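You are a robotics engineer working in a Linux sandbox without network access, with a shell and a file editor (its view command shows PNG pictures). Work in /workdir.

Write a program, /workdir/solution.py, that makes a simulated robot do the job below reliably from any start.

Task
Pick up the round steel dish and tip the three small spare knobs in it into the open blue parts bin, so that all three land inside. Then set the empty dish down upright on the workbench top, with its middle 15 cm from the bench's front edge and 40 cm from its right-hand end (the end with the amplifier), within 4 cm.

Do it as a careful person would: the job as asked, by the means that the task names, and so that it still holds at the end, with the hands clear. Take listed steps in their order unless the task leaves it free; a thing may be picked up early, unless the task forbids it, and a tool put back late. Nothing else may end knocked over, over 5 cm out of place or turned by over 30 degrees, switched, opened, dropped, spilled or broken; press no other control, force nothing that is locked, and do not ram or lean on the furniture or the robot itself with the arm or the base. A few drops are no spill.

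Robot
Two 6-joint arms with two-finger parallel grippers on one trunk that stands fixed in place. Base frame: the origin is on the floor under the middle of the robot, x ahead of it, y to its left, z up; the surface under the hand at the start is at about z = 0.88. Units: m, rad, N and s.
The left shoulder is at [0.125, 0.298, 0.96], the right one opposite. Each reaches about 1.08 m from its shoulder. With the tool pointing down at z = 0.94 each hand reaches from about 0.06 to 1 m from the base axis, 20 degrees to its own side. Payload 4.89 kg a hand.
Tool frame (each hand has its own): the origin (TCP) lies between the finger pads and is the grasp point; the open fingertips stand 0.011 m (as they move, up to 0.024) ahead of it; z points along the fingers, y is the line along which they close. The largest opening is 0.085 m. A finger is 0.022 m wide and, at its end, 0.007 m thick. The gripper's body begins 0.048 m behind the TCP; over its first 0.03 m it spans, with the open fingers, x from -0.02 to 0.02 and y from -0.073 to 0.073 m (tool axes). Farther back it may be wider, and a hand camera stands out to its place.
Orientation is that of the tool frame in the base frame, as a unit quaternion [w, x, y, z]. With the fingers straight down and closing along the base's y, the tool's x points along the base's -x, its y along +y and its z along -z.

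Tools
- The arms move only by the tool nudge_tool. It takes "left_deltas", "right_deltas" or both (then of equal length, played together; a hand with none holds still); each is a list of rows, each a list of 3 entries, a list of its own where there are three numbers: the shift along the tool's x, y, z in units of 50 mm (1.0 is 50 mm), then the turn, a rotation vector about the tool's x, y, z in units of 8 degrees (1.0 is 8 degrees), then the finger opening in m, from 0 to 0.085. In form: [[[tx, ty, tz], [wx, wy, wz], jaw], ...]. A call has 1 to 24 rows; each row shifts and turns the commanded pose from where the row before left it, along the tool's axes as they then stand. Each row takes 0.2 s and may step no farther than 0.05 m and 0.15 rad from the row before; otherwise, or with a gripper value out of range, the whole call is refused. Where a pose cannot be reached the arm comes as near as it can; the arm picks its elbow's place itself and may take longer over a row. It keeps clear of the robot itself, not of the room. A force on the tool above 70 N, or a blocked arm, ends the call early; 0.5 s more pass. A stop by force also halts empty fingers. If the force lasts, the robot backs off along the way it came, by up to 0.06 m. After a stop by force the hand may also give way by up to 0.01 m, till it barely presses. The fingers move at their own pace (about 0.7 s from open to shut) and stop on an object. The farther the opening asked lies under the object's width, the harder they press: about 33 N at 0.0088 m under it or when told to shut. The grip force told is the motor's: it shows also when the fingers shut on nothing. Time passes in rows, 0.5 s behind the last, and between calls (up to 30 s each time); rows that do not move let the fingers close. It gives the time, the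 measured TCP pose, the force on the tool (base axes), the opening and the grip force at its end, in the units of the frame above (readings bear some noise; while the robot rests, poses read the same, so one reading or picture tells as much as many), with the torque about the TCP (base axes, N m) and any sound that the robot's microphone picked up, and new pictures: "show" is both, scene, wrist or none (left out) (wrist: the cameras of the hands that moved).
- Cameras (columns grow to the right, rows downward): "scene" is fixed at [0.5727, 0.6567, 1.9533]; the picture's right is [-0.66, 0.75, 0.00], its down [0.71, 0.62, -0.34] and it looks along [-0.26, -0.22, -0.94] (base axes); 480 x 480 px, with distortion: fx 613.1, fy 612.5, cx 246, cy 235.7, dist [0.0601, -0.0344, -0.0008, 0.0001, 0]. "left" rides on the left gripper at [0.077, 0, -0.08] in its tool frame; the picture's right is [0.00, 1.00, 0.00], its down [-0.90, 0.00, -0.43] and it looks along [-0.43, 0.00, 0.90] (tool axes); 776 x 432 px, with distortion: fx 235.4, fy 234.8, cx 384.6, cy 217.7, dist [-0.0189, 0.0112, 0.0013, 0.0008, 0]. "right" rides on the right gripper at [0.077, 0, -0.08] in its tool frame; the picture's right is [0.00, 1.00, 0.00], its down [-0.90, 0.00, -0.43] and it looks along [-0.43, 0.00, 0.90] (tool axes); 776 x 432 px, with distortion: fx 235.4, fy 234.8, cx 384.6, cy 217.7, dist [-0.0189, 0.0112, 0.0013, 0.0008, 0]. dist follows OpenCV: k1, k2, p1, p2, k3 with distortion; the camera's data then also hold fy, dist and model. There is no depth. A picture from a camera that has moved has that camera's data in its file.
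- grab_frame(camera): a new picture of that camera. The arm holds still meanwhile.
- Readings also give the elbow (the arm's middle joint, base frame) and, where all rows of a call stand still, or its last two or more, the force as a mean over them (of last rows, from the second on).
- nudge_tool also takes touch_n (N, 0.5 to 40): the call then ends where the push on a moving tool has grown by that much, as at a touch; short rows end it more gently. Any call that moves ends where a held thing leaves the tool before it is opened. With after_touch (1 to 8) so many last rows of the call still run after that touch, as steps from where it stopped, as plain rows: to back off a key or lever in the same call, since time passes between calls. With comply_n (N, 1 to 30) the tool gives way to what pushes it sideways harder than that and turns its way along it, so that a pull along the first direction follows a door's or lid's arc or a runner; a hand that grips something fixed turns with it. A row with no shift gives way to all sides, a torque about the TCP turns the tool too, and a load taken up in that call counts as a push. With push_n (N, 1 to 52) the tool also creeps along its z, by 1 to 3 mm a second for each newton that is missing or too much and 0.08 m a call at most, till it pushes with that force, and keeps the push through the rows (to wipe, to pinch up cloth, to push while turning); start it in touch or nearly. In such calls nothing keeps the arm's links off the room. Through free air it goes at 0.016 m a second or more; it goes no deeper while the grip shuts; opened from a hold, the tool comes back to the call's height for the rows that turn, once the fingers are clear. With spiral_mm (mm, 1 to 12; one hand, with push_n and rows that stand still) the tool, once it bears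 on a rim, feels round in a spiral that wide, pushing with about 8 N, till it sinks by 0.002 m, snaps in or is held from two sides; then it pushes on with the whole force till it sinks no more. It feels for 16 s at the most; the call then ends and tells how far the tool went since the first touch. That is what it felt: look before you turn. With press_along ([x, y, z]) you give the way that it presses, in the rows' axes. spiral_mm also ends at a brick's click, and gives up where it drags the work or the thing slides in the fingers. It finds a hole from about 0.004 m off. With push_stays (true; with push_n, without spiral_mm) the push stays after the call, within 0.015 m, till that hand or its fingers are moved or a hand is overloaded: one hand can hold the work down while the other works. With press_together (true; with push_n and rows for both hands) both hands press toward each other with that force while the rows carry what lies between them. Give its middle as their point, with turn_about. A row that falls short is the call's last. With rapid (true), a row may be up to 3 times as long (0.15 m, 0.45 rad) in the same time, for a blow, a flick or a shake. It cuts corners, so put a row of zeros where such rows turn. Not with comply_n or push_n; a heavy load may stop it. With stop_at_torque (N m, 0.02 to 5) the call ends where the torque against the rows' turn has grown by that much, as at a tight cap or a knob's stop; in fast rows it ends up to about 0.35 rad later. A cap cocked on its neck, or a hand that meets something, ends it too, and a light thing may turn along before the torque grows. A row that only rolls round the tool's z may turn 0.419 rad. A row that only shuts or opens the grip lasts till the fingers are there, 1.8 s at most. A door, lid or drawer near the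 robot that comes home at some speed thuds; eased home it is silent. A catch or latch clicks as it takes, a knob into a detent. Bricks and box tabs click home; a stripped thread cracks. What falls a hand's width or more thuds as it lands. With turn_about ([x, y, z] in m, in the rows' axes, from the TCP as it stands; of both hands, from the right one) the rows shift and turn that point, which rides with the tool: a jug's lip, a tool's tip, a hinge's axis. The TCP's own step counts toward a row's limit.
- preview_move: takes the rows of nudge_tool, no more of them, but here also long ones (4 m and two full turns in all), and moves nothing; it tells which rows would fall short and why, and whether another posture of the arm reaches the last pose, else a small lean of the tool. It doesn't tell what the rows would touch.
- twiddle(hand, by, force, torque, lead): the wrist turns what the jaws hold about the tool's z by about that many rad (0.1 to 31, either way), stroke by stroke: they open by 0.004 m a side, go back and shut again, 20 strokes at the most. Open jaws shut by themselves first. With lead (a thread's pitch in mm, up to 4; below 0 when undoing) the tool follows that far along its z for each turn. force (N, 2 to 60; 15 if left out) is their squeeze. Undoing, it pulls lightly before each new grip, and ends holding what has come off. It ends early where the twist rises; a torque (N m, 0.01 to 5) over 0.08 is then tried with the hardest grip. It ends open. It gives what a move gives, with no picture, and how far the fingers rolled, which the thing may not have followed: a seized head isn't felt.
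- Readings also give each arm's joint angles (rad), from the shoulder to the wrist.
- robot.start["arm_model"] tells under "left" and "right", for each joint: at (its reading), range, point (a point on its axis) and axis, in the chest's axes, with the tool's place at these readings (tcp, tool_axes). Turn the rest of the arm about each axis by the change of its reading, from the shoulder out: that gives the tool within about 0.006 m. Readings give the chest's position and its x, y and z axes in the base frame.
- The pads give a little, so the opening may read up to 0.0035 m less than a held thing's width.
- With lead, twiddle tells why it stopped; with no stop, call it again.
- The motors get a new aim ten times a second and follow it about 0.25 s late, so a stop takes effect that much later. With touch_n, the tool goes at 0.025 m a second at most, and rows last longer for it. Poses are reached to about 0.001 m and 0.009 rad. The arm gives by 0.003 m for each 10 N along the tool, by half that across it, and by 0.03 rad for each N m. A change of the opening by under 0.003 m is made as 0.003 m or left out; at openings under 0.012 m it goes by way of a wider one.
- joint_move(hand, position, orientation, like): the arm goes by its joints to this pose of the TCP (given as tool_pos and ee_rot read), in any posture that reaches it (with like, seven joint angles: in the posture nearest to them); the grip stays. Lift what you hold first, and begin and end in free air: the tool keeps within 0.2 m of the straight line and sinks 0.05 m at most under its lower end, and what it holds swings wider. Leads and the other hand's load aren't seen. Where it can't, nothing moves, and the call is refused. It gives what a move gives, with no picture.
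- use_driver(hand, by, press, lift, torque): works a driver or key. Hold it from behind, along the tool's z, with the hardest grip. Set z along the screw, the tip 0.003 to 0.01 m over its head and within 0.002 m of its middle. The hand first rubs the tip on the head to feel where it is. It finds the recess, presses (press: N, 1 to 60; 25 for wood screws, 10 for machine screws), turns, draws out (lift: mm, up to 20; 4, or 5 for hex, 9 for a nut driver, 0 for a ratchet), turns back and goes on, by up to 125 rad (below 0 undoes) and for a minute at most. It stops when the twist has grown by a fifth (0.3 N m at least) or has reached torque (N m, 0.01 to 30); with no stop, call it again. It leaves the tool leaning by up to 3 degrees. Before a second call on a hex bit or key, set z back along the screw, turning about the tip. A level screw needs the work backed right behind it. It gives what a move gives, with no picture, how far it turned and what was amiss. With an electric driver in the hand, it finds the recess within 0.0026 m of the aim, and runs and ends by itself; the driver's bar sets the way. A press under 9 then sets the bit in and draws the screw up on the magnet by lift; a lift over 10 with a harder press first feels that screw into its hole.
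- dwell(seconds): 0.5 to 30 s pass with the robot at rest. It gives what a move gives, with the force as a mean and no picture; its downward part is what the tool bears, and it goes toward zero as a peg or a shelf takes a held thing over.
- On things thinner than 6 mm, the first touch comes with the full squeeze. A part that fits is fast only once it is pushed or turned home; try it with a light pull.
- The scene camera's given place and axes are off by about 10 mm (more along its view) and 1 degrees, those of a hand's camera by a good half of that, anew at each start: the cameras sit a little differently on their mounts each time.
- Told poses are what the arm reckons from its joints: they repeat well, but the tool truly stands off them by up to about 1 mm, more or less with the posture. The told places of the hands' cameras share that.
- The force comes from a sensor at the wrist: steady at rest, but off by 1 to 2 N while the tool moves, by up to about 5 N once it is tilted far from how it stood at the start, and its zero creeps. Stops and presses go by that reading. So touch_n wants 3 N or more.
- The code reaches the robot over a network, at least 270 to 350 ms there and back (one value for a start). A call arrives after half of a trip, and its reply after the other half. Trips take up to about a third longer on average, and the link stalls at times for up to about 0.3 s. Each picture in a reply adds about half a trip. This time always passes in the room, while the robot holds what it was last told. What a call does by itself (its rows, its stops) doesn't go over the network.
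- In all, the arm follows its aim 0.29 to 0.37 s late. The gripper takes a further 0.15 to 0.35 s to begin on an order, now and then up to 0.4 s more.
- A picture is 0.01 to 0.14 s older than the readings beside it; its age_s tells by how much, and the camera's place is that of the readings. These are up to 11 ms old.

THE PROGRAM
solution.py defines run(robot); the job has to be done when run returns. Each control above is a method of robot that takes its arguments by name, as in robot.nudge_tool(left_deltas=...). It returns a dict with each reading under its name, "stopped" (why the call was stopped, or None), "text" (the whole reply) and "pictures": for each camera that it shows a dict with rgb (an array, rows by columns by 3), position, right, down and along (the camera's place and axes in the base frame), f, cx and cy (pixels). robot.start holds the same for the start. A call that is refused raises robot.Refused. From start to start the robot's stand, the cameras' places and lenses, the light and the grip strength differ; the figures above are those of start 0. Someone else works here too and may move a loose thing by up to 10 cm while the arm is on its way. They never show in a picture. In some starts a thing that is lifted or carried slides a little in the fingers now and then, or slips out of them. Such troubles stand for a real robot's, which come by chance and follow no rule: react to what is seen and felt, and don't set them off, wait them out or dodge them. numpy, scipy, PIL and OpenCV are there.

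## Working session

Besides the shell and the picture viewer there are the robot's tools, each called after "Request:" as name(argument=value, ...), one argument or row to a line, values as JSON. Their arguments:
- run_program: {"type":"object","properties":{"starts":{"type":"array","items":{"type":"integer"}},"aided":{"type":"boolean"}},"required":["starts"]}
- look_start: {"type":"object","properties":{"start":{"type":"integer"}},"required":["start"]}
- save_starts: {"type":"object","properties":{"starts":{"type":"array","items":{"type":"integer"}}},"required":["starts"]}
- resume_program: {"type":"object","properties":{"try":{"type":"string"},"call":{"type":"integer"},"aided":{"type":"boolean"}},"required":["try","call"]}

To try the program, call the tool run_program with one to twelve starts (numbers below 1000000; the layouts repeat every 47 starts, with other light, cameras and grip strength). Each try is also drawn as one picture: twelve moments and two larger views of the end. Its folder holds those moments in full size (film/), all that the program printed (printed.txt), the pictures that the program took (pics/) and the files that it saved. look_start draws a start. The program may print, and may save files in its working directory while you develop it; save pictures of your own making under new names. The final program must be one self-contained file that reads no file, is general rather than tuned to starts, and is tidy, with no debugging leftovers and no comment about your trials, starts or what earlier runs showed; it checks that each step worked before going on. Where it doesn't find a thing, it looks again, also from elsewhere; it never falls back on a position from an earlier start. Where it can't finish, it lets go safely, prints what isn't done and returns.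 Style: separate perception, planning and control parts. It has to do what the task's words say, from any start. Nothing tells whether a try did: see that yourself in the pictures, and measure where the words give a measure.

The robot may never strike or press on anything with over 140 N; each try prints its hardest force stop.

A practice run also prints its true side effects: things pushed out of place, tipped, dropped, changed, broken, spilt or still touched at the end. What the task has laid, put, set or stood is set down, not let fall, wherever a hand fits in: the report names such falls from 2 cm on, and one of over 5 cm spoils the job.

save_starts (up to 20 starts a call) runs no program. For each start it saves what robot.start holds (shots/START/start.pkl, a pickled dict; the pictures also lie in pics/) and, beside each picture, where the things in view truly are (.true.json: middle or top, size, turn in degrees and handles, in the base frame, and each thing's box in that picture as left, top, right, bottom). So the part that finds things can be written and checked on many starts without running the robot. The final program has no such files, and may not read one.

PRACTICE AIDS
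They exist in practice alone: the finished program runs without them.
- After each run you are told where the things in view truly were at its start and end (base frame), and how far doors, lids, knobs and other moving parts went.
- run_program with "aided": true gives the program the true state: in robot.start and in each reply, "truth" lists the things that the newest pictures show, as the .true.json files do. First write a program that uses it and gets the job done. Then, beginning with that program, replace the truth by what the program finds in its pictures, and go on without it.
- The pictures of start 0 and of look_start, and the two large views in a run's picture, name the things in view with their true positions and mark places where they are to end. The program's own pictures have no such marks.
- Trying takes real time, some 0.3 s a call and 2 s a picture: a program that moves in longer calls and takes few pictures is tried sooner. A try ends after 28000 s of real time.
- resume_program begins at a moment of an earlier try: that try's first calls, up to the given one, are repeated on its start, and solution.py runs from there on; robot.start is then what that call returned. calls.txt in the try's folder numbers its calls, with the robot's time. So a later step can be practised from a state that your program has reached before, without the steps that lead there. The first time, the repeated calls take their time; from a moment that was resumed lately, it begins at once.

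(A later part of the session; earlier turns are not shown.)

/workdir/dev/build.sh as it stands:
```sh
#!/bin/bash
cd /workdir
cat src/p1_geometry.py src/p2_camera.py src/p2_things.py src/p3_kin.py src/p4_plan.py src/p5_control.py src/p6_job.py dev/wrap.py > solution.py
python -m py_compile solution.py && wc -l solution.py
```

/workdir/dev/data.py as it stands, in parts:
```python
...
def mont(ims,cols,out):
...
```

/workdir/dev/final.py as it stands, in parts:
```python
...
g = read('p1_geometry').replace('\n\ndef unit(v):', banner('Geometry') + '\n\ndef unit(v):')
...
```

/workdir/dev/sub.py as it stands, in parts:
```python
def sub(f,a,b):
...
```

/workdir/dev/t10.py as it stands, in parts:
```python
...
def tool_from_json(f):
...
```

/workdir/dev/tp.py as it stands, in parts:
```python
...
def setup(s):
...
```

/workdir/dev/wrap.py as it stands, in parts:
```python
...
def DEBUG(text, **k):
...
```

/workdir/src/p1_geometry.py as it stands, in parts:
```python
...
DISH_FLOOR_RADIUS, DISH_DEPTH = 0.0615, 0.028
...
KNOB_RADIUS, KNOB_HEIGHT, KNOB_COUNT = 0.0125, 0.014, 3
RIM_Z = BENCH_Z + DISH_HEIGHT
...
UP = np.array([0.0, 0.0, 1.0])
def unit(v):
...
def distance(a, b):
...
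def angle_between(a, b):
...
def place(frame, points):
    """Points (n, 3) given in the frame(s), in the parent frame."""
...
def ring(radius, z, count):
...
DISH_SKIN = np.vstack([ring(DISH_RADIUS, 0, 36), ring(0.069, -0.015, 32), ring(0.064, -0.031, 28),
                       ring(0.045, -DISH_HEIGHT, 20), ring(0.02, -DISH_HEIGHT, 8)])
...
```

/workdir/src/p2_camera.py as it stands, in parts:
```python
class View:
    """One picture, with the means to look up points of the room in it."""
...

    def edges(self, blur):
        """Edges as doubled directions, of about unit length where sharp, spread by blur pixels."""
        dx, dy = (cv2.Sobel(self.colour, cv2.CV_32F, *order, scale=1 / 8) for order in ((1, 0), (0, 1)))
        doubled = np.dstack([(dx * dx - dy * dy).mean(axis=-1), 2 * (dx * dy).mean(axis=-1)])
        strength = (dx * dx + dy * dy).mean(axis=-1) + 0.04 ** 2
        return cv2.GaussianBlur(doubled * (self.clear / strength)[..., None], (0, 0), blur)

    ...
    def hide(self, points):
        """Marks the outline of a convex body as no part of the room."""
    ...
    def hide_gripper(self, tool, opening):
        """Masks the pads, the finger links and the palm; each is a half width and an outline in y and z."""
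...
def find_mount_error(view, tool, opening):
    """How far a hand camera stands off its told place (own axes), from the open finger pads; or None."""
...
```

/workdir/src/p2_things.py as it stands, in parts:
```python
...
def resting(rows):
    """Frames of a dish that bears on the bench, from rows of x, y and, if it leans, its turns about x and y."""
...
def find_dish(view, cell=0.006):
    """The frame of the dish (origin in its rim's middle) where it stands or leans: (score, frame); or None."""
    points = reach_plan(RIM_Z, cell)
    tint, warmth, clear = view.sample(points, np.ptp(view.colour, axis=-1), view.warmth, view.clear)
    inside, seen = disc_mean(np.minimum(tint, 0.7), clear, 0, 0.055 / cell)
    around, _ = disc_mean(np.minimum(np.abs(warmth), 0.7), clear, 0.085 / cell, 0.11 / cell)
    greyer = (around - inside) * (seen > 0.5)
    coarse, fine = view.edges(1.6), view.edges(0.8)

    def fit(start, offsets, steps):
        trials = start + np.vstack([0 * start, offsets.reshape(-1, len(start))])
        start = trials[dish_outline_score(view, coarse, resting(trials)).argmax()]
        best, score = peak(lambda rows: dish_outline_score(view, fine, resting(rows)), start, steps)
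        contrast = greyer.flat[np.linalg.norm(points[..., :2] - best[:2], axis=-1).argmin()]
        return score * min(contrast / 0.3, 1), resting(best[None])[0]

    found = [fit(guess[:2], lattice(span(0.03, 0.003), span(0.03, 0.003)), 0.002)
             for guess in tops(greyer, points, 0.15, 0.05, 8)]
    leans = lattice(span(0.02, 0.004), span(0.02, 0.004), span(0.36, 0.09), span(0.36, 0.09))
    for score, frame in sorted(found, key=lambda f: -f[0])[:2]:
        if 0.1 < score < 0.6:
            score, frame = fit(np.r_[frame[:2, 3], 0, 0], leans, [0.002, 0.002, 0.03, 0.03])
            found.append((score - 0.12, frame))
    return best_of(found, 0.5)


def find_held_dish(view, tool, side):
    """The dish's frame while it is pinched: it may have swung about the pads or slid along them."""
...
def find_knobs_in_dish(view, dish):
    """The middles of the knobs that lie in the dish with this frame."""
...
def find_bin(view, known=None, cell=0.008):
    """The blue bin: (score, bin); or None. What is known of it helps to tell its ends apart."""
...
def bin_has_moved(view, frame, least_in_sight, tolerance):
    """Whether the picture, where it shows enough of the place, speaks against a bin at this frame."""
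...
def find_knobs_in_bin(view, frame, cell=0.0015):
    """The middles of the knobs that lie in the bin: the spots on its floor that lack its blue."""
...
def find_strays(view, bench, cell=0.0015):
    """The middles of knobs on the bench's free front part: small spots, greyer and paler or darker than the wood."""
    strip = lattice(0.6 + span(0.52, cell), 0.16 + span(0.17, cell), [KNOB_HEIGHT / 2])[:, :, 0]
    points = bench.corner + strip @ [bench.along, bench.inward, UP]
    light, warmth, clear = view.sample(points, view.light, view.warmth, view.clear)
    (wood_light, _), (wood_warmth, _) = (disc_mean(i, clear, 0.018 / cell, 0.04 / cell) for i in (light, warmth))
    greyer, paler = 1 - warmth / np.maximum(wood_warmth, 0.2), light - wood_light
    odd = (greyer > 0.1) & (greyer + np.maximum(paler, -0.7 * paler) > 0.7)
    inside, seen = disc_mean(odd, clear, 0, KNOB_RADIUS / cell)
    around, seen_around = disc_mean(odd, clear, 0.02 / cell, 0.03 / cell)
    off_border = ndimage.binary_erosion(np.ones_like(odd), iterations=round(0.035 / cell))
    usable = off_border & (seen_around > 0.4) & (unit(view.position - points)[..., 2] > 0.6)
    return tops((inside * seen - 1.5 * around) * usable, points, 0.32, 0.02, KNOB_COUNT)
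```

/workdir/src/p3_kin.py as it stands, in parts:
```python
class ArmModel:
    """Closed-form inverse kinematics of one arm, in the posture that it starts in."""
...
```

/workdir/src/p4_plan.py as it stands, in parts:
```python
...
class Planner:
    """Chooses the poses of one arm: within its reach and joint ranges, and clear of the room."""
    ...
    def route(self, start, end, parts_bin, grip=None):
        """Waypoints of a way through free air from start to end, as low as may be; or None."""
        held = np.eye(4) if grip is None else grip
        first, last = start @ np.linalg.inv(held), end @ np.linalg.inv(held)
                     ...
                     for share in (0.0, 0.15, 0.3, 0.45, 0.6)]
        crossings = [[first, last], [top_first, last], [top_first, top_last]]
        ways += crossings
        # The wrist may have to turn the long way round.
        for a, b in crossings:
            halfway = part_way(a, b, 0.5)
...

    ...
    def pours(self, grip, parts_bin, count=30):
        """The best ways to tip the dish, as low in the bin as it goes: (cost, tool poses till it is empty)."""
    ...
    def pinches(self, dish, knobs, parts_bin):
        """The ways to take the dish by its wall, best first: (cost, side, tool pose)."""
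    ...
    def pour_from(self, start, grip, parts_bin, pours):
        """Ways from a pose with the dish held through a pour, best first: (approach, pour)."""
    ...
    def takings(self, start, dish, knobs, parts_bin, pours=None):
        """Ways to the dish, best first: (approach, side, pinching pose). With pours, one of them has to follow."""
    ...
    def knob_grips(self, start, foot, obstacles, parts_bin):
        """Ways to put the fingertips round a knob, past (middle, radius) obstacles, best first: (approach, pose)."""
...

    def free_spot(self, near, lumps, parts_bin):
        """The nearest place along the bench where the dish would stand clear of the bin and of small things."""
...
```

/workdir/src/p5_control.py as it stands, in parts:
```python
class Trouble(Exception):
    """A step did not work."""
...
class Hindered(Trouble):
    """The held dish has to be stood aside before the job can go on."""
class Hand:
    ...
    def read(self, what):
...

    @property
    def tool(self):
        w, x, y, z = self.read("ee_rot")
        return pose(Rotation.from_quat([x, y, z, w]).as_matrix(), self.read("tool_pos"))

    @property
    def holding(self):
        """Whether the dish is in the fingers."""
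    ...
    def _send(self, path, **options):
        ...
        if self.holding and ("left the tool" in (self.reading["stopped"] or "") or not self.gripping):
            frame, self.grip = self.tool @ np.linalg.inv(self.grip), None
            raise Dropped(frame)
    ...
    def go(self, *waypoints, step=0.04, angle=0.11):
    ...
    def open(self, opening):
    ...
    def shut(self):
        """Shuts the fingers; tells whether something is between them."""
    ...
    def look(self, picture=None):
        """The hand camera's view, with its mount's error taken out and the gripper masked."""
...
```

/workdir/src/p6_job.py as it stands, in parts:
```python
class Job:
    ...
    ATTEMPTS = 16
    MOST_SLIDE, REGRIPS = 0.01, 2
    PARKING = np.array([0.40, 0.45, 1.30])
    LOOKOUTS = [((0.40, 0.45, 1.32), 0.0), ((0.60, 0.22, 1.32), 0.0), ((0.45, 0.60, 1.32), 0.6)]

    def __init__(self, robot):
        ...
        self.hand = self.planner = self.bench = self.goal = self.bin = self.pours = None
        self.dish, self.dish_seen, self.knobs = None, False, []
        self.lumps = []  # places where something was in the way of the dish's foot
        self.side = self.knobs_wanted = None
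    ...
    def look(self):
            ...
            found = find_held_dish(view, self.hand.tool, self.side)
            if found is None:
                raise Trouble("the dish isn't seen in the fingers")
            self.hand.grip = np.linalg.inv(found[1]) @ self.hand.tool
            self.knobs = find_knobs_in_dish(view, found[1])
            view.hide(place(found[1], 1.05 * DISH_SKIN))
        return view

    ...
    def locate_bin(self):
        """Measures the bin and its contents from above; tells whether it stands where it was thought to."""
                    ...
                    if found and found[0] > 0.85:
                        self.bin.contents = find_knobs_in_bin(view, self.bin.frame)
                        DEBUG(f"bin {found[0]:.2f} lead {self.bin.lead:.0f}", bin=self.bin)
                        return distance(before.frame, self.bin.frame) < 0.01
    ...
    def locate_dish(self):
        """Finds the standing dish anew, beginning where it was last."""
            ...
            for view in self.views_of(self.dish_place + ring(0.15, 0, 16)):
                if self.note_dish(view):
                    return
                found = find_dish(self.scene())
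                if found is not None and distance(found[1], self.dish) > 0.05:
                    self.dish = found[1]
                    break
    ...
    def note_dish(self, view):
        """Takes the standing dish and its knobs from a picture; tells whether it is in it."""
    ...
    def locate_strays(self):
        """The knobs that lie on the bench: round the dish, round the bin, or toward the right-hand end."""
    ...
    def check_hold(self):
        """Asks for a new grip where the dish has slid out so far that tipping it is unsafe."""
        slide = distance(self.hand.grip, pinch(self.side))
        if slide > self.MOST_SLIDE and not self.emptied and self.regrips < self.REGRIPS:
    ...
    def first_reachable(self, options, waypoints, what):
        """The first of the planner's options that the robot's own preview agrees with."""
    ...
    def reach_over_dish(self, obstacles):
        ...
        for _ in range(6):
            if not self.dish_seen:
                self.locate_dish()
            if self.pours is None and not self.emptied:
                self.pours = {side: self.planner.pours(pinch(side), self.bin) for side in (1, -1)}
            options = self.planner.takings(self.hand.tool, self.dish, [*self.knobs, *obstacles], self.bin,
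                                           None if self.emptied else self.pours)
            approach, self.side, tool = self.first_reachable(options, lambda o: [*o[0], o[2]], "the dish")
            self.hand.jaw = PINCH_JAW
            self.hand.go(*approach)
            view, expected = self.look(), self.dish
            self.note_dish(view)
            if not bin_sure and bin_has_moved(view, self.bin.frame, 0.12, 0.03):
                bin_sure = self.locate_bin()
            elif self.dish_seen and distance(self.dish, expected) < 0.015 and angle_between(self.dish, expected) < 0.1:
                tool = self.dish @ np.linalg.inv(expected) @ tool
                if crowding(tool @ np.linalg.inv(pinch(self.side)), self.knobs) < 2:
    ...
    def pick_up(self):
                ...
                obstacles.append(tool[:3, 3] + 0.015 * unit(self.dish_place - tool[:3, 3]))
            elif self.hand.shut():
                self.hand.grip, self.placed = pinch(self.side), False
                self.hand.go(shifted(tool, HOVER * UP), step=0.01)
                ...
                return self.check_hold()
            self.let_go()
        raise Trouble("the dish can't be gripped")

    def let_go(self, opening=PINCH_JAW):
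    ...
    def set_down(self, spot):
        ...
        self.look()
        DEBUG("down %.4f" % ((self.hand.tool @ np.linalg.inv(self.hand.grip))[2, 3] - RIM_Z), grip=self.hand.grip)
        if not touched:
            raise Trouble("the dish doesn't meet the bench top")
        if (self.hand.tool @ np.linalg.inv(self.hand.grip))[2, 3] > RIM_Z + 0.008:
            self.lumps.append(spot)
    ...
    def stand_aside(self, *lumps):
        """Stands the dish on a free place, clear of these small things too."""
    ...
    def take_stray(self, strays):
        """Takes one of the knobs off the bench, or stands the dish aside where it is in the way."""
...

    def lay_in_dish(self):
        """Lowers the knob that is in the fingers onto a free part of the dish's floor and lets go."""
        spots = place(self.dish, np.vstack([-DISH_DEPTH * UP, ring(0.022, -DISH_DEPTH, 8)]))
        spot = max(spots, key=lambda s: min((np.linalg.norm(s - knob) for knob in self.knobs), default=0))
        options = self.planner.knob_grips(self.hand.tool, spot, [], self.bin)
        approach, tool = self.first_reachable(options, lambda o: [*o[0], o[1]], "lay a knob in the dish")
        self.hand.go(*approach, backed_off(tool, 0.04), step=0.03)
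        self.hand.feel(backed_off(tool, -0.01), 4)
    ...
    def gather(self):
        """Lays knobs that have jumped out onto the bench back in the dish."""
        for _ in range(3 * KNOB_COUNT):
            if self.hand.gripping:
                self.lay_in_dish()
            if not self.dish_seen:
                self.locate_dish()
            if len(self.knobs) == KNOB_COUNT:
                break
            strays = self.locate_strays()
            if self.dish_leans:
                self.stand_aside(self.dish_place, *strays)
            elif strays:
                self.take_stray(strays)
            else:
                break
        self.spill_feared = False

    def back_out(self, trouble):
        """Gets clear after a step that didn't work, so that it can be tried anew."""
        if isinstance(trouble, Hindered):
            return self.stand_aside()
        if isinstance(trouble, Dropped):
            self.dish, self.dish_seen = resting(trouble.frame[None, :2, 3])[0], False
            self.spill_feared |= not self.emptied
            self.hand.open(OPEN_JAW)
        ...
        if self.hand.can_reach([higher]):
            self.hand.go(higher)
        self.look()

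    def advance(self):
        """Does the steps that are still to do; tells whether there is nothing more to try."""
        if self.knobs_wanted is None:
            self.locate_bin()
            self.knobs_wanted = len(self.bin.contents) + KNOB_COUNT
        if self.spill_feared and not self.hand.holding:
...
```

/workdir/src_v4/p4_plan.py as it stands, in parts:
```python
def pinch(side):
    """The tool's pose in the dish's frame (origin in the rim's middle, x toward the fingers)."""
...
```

View /workdir/dev/a.png

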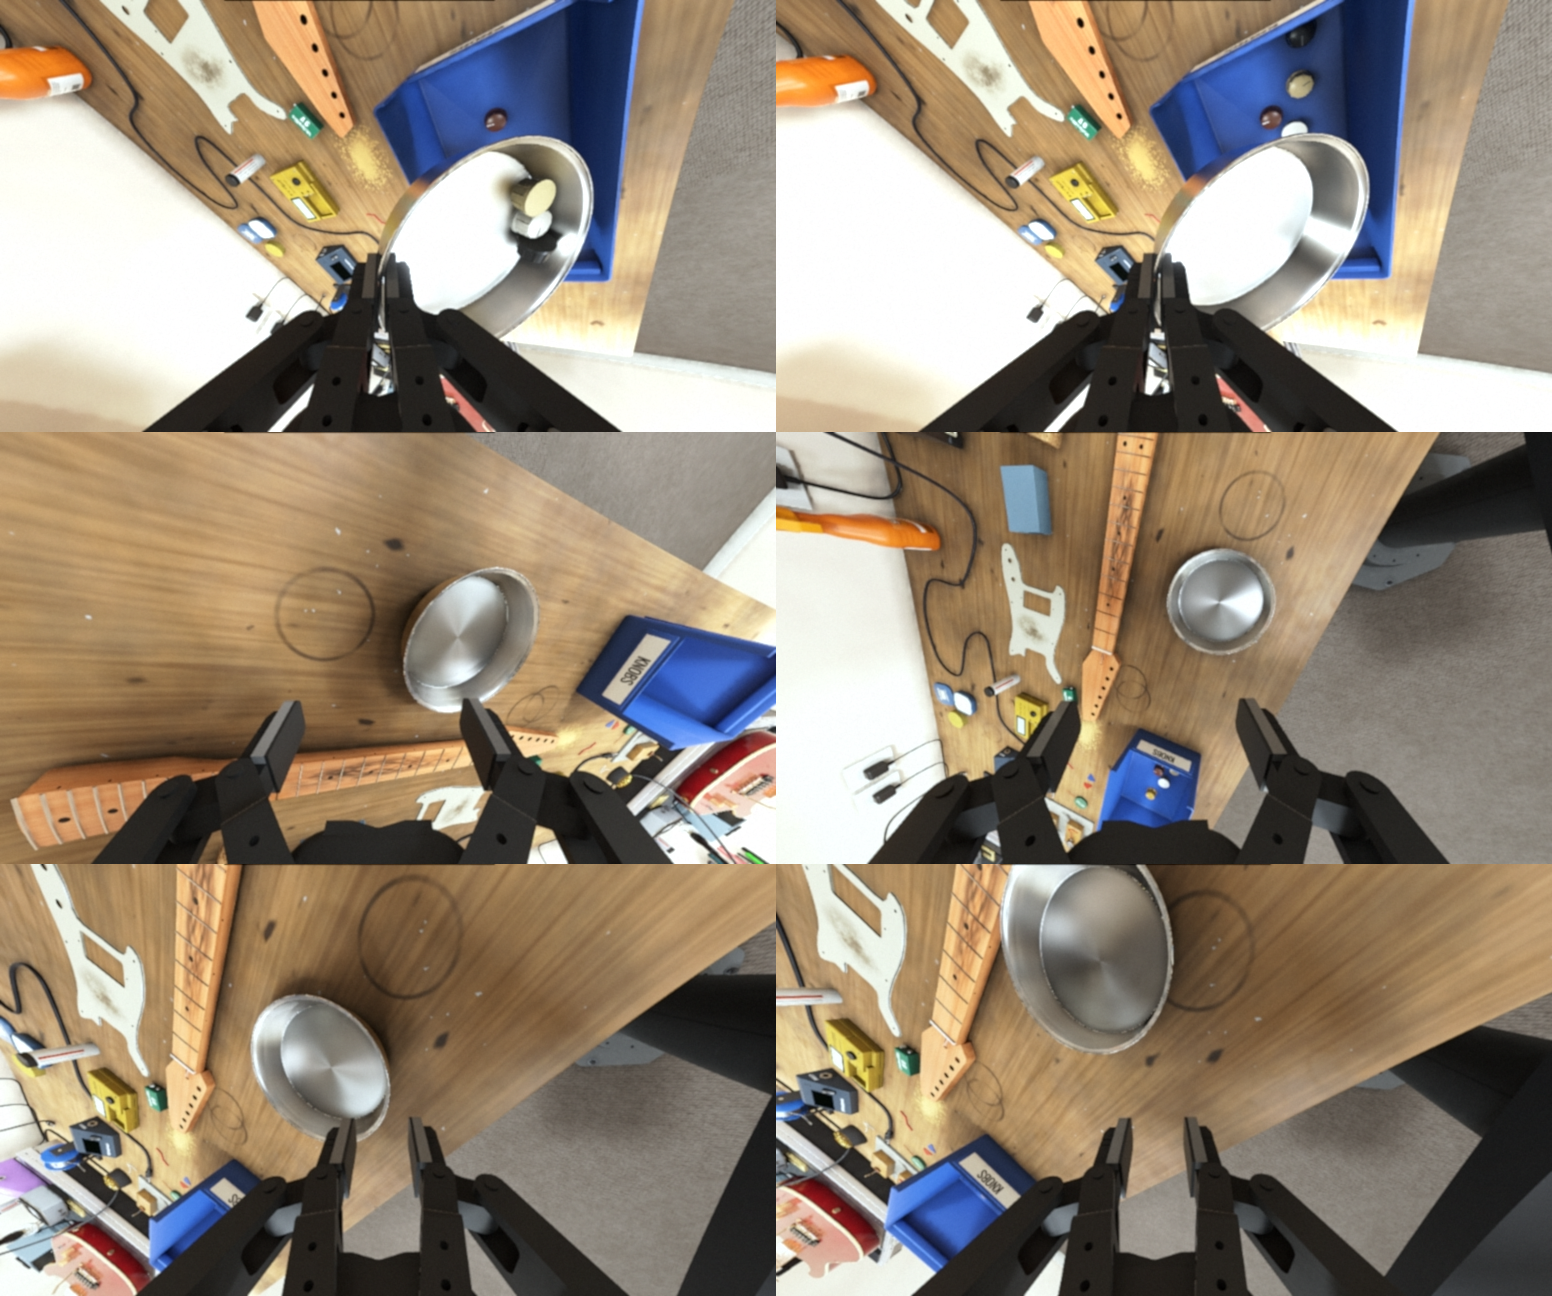

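```bash
cd /workdir; cat > dev/t11.py <<'E'
__name__='x'
exec(open('dev/t10.py').read())
from PIL import Image
def pic(f):
    p=json.load(open(f+'.json')); p['rgb']=np.array(Image.open(f+'.png').convert('RGB')); return p
def jview(run,n,opening):
    f0=f'runs/{run}/pics/000_left'; me=find_mount_error(View(pic(f0)),tool_from_json(f0+'.json'),0.085)
    f=f'runs/{run}/pics/{n}_left'; v=View(pic(f),me); t=tool_from_json(f+'.json'); v.hide_gripper(t,opening); v.rgb=pic(f)['rgb']; return v,t
E
cat > dev/t12.py <<'E'
exec(open('dev/t11.py').read())
for n,o in (('084',.085),('087',.03),('096',.03),('100',.03),('103',.03),('132',.03)):
    v,t=jview('020_start609',n,o); f=find_dish(v); print(n,f and (round(f[0],2),f[1][:3,3],np.degrees(np.arccos(f[1][2,2])).round()))
for run in ('020_start101','020_start205','020_start811'):
  for n in sorted(os.listdir(f'runs/{run}/pics')):
    if n.endswith('left.json') and int(n[:3])<32: t=tool_from_json(f'runs/{run}/pics/{n}'); print(run,n,t[:3,3],t[:3,2])
  print(open(f'runs/{run}/calls.txt').read().split('\n')[11:16])
mont([pic(f'runs/020_start101/pics/{f}_left')['rgb'] for f in ('015','022','026','029','034','043')],2,'dev/a.png')
E
python dev/t12.py
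```

```text
084 (np.float64(0.69), array([ 0.59 , -0.122,  0.922]), np.float64(0.0))
087 (np.float64(0.74), array([ 0.588, -0.118,  0.922]), np.float64(0.0))
096 (np.float64(0.64), array([0.803, 0.118, 0.934]), np.float64(19.0))
100 (np.float64(0.74), array([ 0.579, -0.213,  0.922]), np.float64(0.0))
103 (np.float64(0.81), array([ 0.579, -0.213,  0.922]), np.float64(0.0))
132 (np.float64(0.8), array([ 0.58 , -0.213,  0.922]), np.float64(0.0))
020_start101 000_left.json [0.354 0.152 1.291] [-0.001  0.002 -1.   ]
020_start101 005_left.json [0.936 0.266 1.165] [ 0.517 -0.126 -0.847]
020_start101 009_left.json [ 0.693 -0.045  1.003] [ 0.117  0.325 -0.938]
020_start101 015_left.json [ 0.708 -0.026  0.949] [ 0.12  0.32 -0.94]
020_start101 022_left.json [0.879 0.118 1.126] [ 0.353 -0.129 -0.927]
020_start101 026_left.json [0.883 0.246 1.172] [ 0.292 -0.088 -0.952]
020_start101 029_left.json [0.837 0.095 1.164] [ 0.286 -0.132 -0.949]
['12 26.0 s grab_frame', '13 27.5 s preview_move', '14 31.4 s nudge_tool', '15 33.9 s nudge_tool', '16 34.2 s preview_move']
020_start205 000_left.json [0.363 0.143 1.262] [-0.002  0.001 -1.   ]
020_start205 005_left.json [0.926 0.276 1.161] [ 0.515 -0.121 -0.849]
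020_start205 010_left.json [ 0.684 -0.047  1.002] [ 0.165  0.298 -0.94 ]
020_start205 017_left.json [ 0.702 -0.017  0.946] [ 0.171  0.294 -0.94 ]
020_start205 021_left.json [0.914 0.138 1.127] [ 0.418 -0.192 -0.888]
020_start205 027_left.json [0.914 0.139 1.128] [ 0.418 -0.205 -0.885]
['12 28.4 s nudge_tool', '13 28.9 s grab_frame', '14 30.4 s preview_move', '15 35.6 s nudge_tool', '16 36.0 s grab_frame']
020_start811 000_left.json [0.422 0.213 1.267] [ 0.001 -0.001 -1.   ]
020_start811 005_left.json [0.92  0.266 1.165] [ 0.515 -0.126 -0.848]
020_start811 010_left.json [ 0.684 -0.05   1.004] [ 0.171  0.293 -0.941]
020_start811 017_left.json [ 0.703 -0.018  0.95 ] [ 0.174  0.294 -0.94 ]
020_start811 021_left.json [0.905 0.137 1.13 ] [ 0.412 -0.186 -0.892]
020_start811 027_left.json [0.904 0.138 1.131] [ 0.432 -0.199 -0.88 ]
['12 28.9 s nudge_tool', '13 29.3 s grab_frame', '14 30.7 s preview_move', '15 36.0 s nudge_tool', '16 36.3 s grab_frame']
```

View /workdir/dev/a.png

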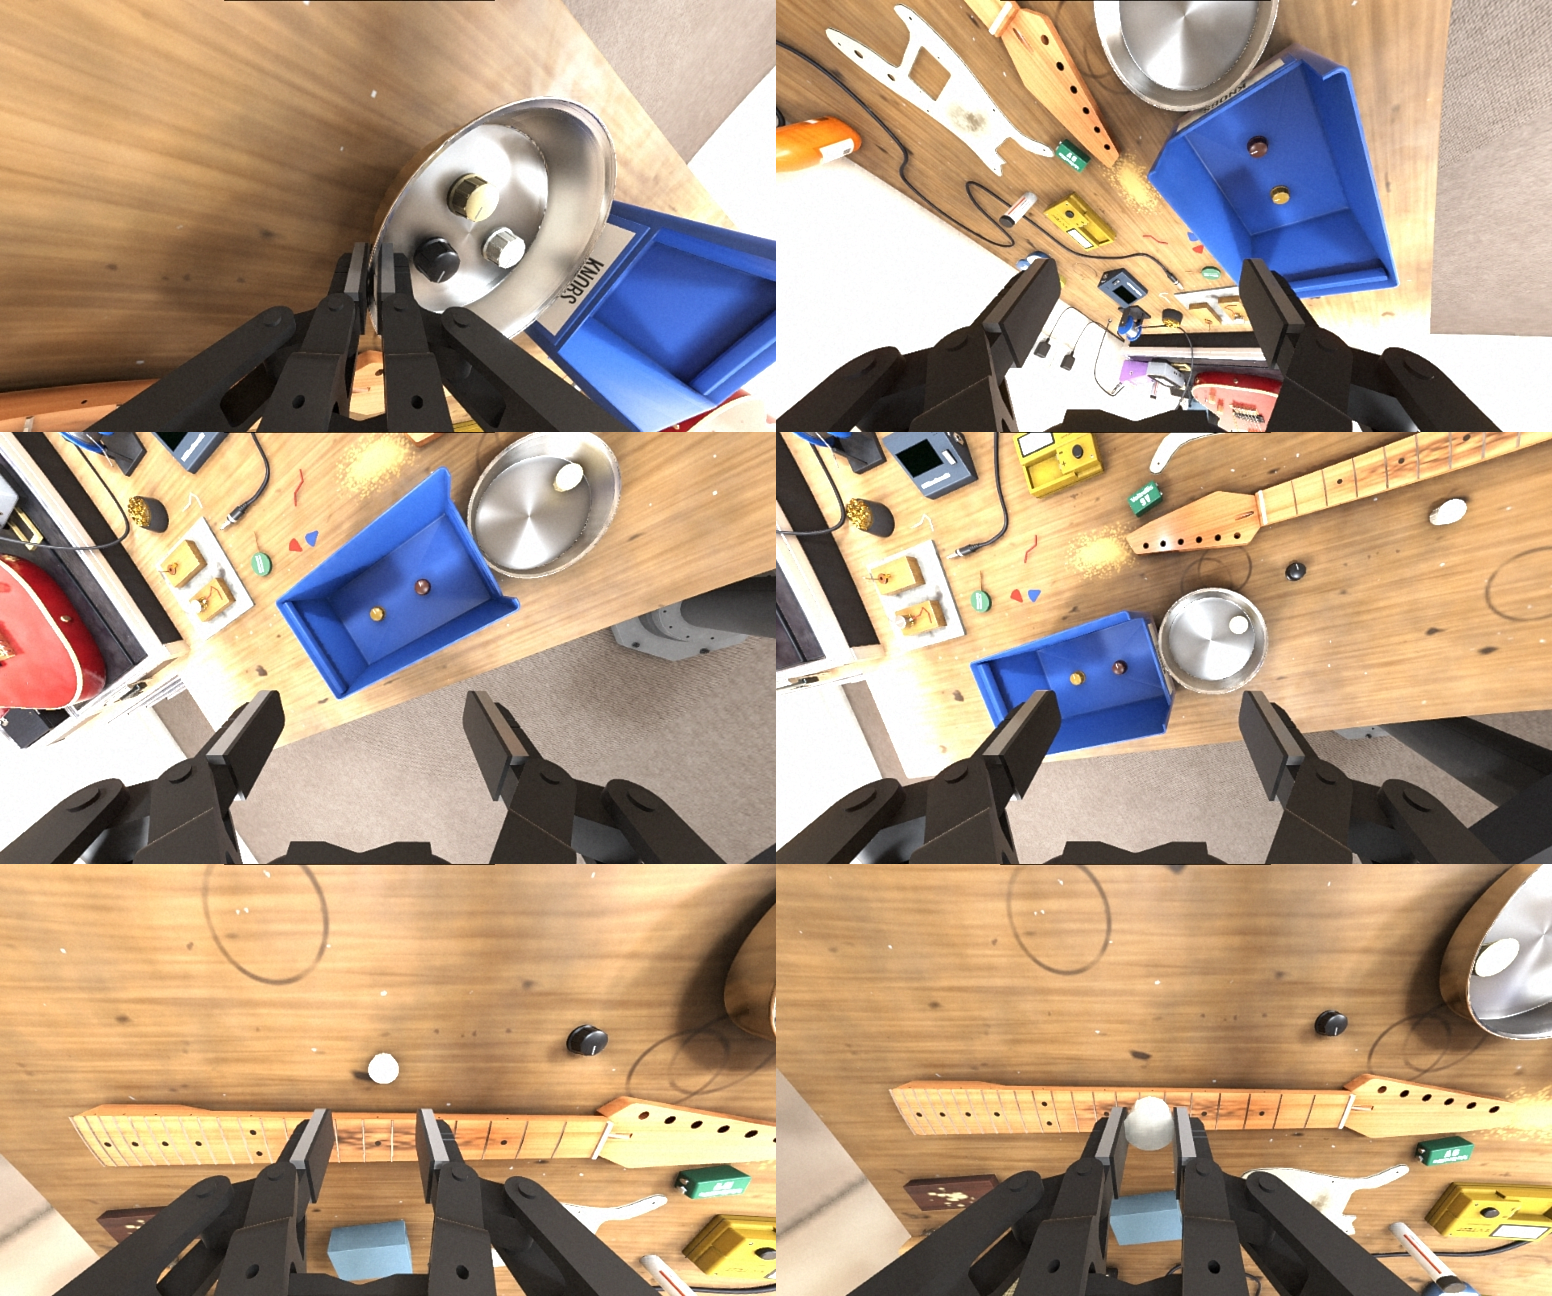

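```bash
cd /workdir; grep -ho " o [0-9.]* F [0-9]*" runs/01[5-9]_*/log.txt | awk '{print $2}' | sort -n | uniq -c | tr '\n' ' '; echo; grep -h "^t[0-9]* stopped" runs/01[2-9]_*/log.txt | grep -i "left the" | cut -c1-200 | head -40
cat > dev/t13.py <<'E'
exec(open('dev/t11.py').read())
d,b,bench,dish,knobs=setup(2); P=Planner(ArmModel(d,'left'),bench)
v,t=jview('020_start101','015',0.003)
for side in (1,-1):
    f=find_held_dish(v,t,side)
    if f:
        G=np.linalg.inv(f[1])@t
        ap,pour=next(P.pour_from(t,G,b,P.pours(G,b))); print(side,round(f[0],2),len(ap),[a[:3,3] for a in ap])
E
python dev/t13.py
```

```text
      3 2.6       4 2.7      13 2.8      61 2.9       9 3.2       2 3.5      15 3.6       4 3.8       6 3.9       9 4.0       4 4.1       4 4.3      15 4.4       4 4.7       8 4.8      13 4.9       1 5.0      11 5.1      12 5.2      22 5.3       1 6.8 
t57 stopped stopped in row 20 (left hand): the held thing left the tool; the commanded pose is now the  at [ 0.561 -0.165  0.958] open 0.0
t35 stopped stopped in row 6 (left hand): the held thing left the tool; the commanded pose is now the   at [ 0.722 -0.051  1.071] open 0.0
t49 stopped stopped in row 12 (left hand): the held thing left the tool; the commanded pose is now the  at [0.515 0.414 1.04 ] open 0.0
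t226 stopped stopped in row 23 (left hand): the held thing left the tool; the commanded pose is now the  at [0.511 0.288 0.954] open 0.0
t30 stopped stopped in row 4 (left hand): the held thing left the tool; the commanded pose is now the   at [0.513 0.461 1.046] open 0.0
t77 stopped stopped in row 23 (left hand): the held thing left the tool; the commanded pose is now the  at [0.505 0.203 0.955] open 0.0
t149 stopped stopped in row 6 (left hand): the held thing left the tool; the commanded pose is now the   at [ 0.66  -0.06   1.067] open 0.0
t75 stopped stopped in row 5 (left hand): the held thing left the tool; the commanded pose is now the   at [0.512 0.337 0.988] open 0.0
t196 stopped stopped in row 11 (left hand): the held thing left the tool; the commanded pose is now the  at [ 0.639 -0.134  1.011] open 0.0036
t272 stopped stopped in row 22 (left hand): the held thing left the tool; the commanded pose is now the  at [ 0.562 -0.21   0.958] open 0.0
t34 stopped stopped in row 8 (left hand): the held thing left the tool; the commanded pose is now the  heard: thud at [ 0.67  -0.051  1.07 ] open 0.0
t224 stopped stopped in row 6 (left hand): the held thing left the tool; the commanded pose is now the   at [ 0.497 -0.205  1.066] open 0.0
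t277 stopped stopped in row 7 (left hand): the held thing left the tool; the commanded pose is now the   at [ 0.468 -0.232  1.07 ] open 0.0
t388 stopped stopped in row 8 (left hand): the held thing left the tool; the commanded pose is now the   at [ 0.408 -0.241  1.072] open 0.0
t77 stopped stopped in row 23 (left hand): the held thing left the tool; the commanded pose is now the  at [0.509 0.29  0.951] open 0.0
t74 stopped stopped in row 22 (left hand): the held thing left the tool; the commanded pose is now the  at [ 0.536 -0.206  0.955] open 0.0
t56 stopped stopped in row 22 (left hand): the held thing left the tool; the commanded pose is now the  at [0.508 0.248 0.954] open 0.0
-1 0.56 2 [array([ 0.708, -0.026,  1.087]), array([0.91 , 0.141, 1.13 ])]
```

```bash
cd /workdir; python - <<'E'
exec(open('dev/sub.py').read())
P='src/p4_plan.py'; J='src/p6_job.py'; T='src/p2_things.py'; C='src/p2_camera.py'
sub(P,'''        crossings = [[first, last], [top_first, last], [top_first, top_last]]
''','''        crossings = [[first, last], [top_first, last], [top_first, top_last]]
        if grip is not None and last[2, 3] > first[2, 3] + 0.05:
            crossings.pop(0)
''')
sub(P,'''"""Waypoints of a way through free air from start to end, as low as may be; or None."""''',
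 '''"""Waypoints of a low way through free air from start to end, on which a held dish rises first; or None."""''')

sub(C,'''    def edges(self, blur):
''','''    def steepness(self, points):
        """The sine of the angle at which the camera looks down on each point."""
        return unit(self.position - points)[..., 2]

    def edges(self, blur):
''')
sub(T,"(unit(view.position - points)[..., 2] > 0.6)","(view.steepness(points) > 0.6)")
sub(T,"greyer = (around - inside) * (seen > 0.5)","greyer = (around - inside) * (seen > 0.5) * (view.steepness(points) > 0.45)")

sub(J,'''        self.dish, self.dish_seen, self.knobs = None, False, []
''','''        self.dish, self.knobs = None, []
        self.dish_seen = self.bin_seen = self.hold_seen = False
''')
sub(J,'''    MOST_SLIDE, REGRIPS = 0.01, 2
''','''    MOST_SLIDE, REGRIPS = 0.01, 2
    WIDEST_PINCH = 0.012
''')
sub(J,'''            if found is None:
                raise Trouble("the dish isn't seen in the fingers")
            self.hand.grip = np.linalg.inv(found[1]) @ self.hand.tool
            self.knobs = find_knobs_in_dish(view, found[1])
            view.hide(place(found[1], 1.05 * DISH_SKIN))
''','''            self.hold_seen = found is not None
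            if self.hold_seen:
                self.hand.grip = np.linalg.inv(found[1]) @ self.hand.tool
            self.knobs = find_knobs_in_dish(view, self.hand.held)
            view.hide(place(self.hand.held, 1.05 * DISH_SKIN))
''')
sub(J,'''                        self.bin.contents = find_knobs_in_bin(view, self.bin.frame)
''','''                        self.bin.contents, self.bin_seen = find_knobs_in_bin(view, self.bin.frame), True
''')
sub(J,'''        """Asks for a new grip where the dish has slid out so far that tipping it is unsafe."""
''','''        """Asks for a new grip where the dish isn't seen in the fingers, or has slid too far out to be tipped."""
        if not self.hold_seen:
            raise Hindered("the dish isn't seen in the fingers")
''')
sub(J,'''            self.note_dish(view)
            if not bin_sure and bin_has_moved(view, self.bin.frame, 0.12, 0.03):
                bin_sure = self.locate_bin()
            elif self.dish_seen and distance(self.dish, expected) < 0.015 and angle_between(self.dish, expected) < 0.1:
''','''            self.dish_seen = self.note_dish(view) and distance(self.dish, expected) < 0.04
            if not bin_sure and bin_has_moved(view, self.bin.frame, 0.12, 0.03):
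                bin_sure = self.locate_bin()
            elif self.dish_seen and distance(self.dish, expected) < 0.015 and angle_between(self.dish, expected) < 0.1:
''')
sub(J,'''            elif self.hand.shut():
                self.hand.grip''','''            elif self.hand.shut() and self.hand.read("opening") < self.WIDEST_PINCH:
                self.hand.grip''')
sub(J,'''            self.let_go()
        raise Trouble("the dish can't be gripped")''','''            self.let_go()
            self.dish_seen = False
        raise Trouble("the dish can't be gripped")''')
sub(J,'''        DEBUG("down %.4f" % ((self.hand.tool @ np.linalg.inv(self.hand.grip))[2, 3] - RIM_Z), grip=self.hand.grip)''','''        DEBUG("down %.4f" % (self.hand.held[2, 3] - RIM_Z), grip=self.hand.grip)''')
sub(J,'''        if (self.hand.tool @ np.linalg.inv(self.hand.grip))[2, 3] > RIM_Z + 0.008:''','''        if self.hand.held[2, 3] > RIM_Z + 0.008:''')
sub(J,'''    def lay_in_dish(self):
        """Lowers the knob that is in the fingers onto a free part of the dish's floor and lets go."""
        spots = place(self.dish, np.vstack([-DISH_DEPTH * UP, ring(0.022, -DISH_DEPTH, 8)]))
        spot = max(spots, key=lambda s: min((np.linalg.norm(s - knob) for knob in self.knobs), default=0))
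        options = self.planner.knob_grips(self.hand.tool, spot, [], self.bin)
        approach, tool = self.first_reachable(options, lambda o: [*o[0], o[1]], "lay a knob in the dish")
''','''    def ways_into_dish(self):
        return self.planner.knob_layings(self.hand.tool, self.dish, self.knobs, self.bin)

    def lay_in_dish(self):
        """Lowers the knob that is in the fingers onto a free part of the dish's floor and lets go."""
        approach, tool = self.first_reachable(self.ways_into_dish(), lambda o: [*o[0], o[1]], "lay a knob in the dish")
''')
sub(P,'''    def free_spot(self''','''    def knob_layings(self, start, dish, knobs, parts_bin):
        """Ways to lay a held knob on the dish's floor, its freest parts first: (approach, pose)."""
        spots = place(dish, np.vstack([-DISH_DEPTH * UP, ring(0.022, -DISH_DEPTH, 8)]))
        for spot in sorted(spots, key=lambda s: -min((np.linalg.norm(s - knob) for knob in knobs), default=0))[:5]:
            yield from self.knob_grips(start, spot, [], parts_bin)

    def free_spot(self''')
sub(J,'''            if self.hand.gripping:
                self.lay_in_dish()
            if not self.dish_seen:
                self.locate_dish()
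            if len(self.knobs) == KNOB_COUNT:
                break
            strays = self.locate_strays()
            if self.dish_leans:
                self.stand_aside(self.dish_place, *strays)
            elif strays:
                self.take_stray(strays)
            else:
                break
''','''            if not self.dish_seen:
                self.locate_dish()
            if self.hand.gripping:
                self.lay_in_dish()
                continue
            if len(self.knobs) == KNOB_COUNT:
                break
            strays = self.locate_strays()
            if self.dish_leans or (strays and not any(self.ways_into_dish())):
                self.stand_aside(self.dish_place, *strays)
            elif strays:
                self.take_stray(strays)
            else:
                break
''')
sub(J,"for _ in range(3 * KNOB_COUNT):","for _ in range(5 * KNOB_COUNT):")
sub(J,'''        """Gets clear after a step that didn't work, so that it can be tried anew."""
        if isinstance(trouble, Hindered):
            return self.stand_aside()
        if isinstance(trouble, Dropped):
            self.dish, self.dish_seen = resting(trouble.frame[None, :2, 3])[0], False
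''','''        """Gets clear after a step that didn't work, so that it can be tried anew after a new look at things."""
        if isinstance(trouble, Hindered):
            return self.stand_aside()
        self.dish_seen = self.bin_seen = False
        if isinstance(trouble, Dropped):
            self.dish = resting(trouble.frame[None, :2, 3])[0]
''')
sub(J,'''            self.hand.go(higher)
        self.look()
''','''            self.hand.go(higher)
        self.look()
''')
sub(J,'''        if self.knobs_wanted is None:
            self.locate_bin()
            self.knobs_wanted''','''        if not self.bin_seen:
            self.locate_bin()
        if self.knobs_wanted is None:
            self.knobs_wanted''')
H='src/p5_control.py'
sub(H,'''    @property
    def gripping(self):''','''    @property
    def held(self):
        """The frame of the dish that is in the fingers."""
        return self.tool @ np.linalg.inv(self.grip)

    @property
    def gripping(self):''')
sub(H,"frame, self.grip = self.tool @ np.linalg.inv(self.grip), None","frame, self.grip = self.held, None")
E
cat > dev/t14.py <<'E'
exec(open('dev/t11.py').read())
for n,o in (('084',.085),('087',.03),('096',.03),('100',.03)):
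    v,t=jview('020_start609',n,o); f=find_dish(v); print(n,f and (round(f[0],2),f[1][:3,3],np.degrees(np.arccos(f[1][2,2])).round()))
d,b,bench,dish,knobs=setup(2); P=Planner(ArmModel(d,'left'),bench)
for n in ('022','026','029'):
    v,t=jview('020_start101',n,0.085); f=find_dish(v); g=find_bin(v,b); print(n,f and (round(f[0],2),f[1][:3,3],np.degrees(np.arccos(f[1][2,2])).round()), g and (g[0],g[1].frame[:3,3]))
K=find_knobs_in_dish(v,f[1]); print(K)
for B in (b,g[1]):
    t0=time.time(); o=next(P.knob_layings(t,f[1],K,B),None); print(o and (o[1][:3,3],o[1][:3,2]),time.time()-t0)
    print(len(P.pinches(f[1],K,B)))
    pours={side:P.pours(pinch(side),B) for side in (1,-1)}
    o=next(P.takings(t,f[1],K,B,pours),None); print(o and (o[1],o[2][:3,3]))
E
python dev/t14.py; python dev/tp.py 2 | cut -c1-170
```

```text
084 (np.float64(0.69), array([ 0.59 , -0.122,  0.922]), np.float64(0.0))
087 (np.float64(0.74), array([ 0.588, -0.118,  0.922]), np.float64(0.0))
096 (np.float64(0.63), array([ 0.579, -0.213,  0.922]), np.float64(0.0))
100 (np.float64(0.74), array([ 0.579, -0.213,  0.922]), np.float64(0.0))
022 (np.float64(0.67), array([0.809, 0.081, 0.922]), np.float64(0.0)) (np.float64(0.9200711239056006), array([0.935, 0.228, 0.88 ]))
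026 (np.float64(0.69), array([0.809, 0.081, 0.922]), np.float64(0.0)) (np.float64(0.9734810339039947), array([0.934, 0.225, 0.88 ]))
029 (np.float64(0.74), array([0.809, 0.081, 0.922]), np.float64(0.0)) (np.float64(0.8864940000741729), array([0.936, 0.226, 0.88 ]))
[array([0.791, 0.042, 0.908])]
(array([0.802, 0.095, 0.924]), array([ 0.299,  0.299, -0.906])) 0.0062351226806640625
19
(-1, array([0.742, 0.056, 0.92 ]))
(array([0.825, 0.096, 0.922]), array([ 0.,  0., -1.])) 0.003116130828857422
21
(-1, array([0.742, 0.056, 0.92 ]))
0  side 1 pinch 50 2 turn 56 lip [-40. -15.] lead 37 h [157 117  85  80  75  69  56  47  45  64] psi -75 phi -150 place (3, 53) 1.6 0.0 0.0
0 bin [ 7. -2.] side 1 pinch 50 2 turn 56 lip [-30. -15.] lead 37 h [157 117  85  80  75  69  56  40  40  47] psi -75 phi 180 place (3, 54) 1.6 0.1 0.0
3  side -1 pinch -80 2 turn 37 lip [-20.  15.] lead 37 h [157 117  85  80  75  69  56  40  45  54] psi 75 phi 150 place (3, 60) 1.5 0.0 0.0
3 bin [1. 4.] side -1 pinch -100 2 turn 30 lip [-20.  15.] lead 37 h [157 117  85  80  75  69  56  40  45  54] psi 105 phi -150 place (3, 51) 1.6 0.0 0.0
1  side -1 pinch -175 2 turn 44 lip [-20.  20.] lead 106 h [157 117  79  58  47  40  40  40  43  52] psi 90 phi -150 place (3, 31) 1.6 0.0 0.0
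1 bin [7. 6.] side -1 pinch -175 2 turn 22 lip [-40.  20.] lead 62 h [157 117  80  61  53  52  51  58  66  89] psi 90 phi -120 place (3, 33) 1.5 0.0 0.0
2  side -1 pinch -175 2 turn 38 lip [-20.  20.] lead 37 h [157 117  68  58  47  40  40  40  43  52] psi 90 phi -150 place (3, 40) 1.5 0.0 0.0
2 bin [-3.  7.] side -1 pinch -175 2 turn 48 lip [-20.  20.] lead 106 h [157 117  79  58  47  40  40  40  43  52] psi 90 phi -150 place (3, 29) 1.6 0.0 0.0
4  side -1 pinch -175 2 turn 37 lip [-20.  20.] lead 37 h [157 117  68  58  47  40  40  40  43  52] psi 90 phi -150 place (3, 40) 1.5 0.0 0.0
4 bin [6. 4.] side -1 pinch -175 2 turn 37 lip [-20.  20.] lead 62 h [157 117  68  58  47  40  40  40  43  52] psi 90 phi -150 place (3, 39) 1.6 0.0 0.0
```

```bash
cd /workdir; bash dev/build.sh; cat dev/summ.py | head -40
```

```text
1466 solution.py
import pickle, json, glob, sys, numpy as np, cv2
ids=sorted(int(p.split('/')[1]) for p in glob.glob('shots/*'))
for s in ids:
    d=pickle.load(open(f'shots/{s}/start.pkl','rb'))
    T={}
    for c in ('scene','left','right'):
        for t in json.load(open(f'shots/{s}/pics/000_{c}.true.json'))['things']: T[t['name']]=t
    print(s,'L',d['left_tool_pos'],d['left_ee_rot'],'R',d['right_tool_pos'],d['right_ee_rot'], d['chest position'])
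    for k,t in T.items(): print('    ',k,t.get('centre',t.get('top')),t['size'],t['yaw'],t.get('foot_top_z',''))
```

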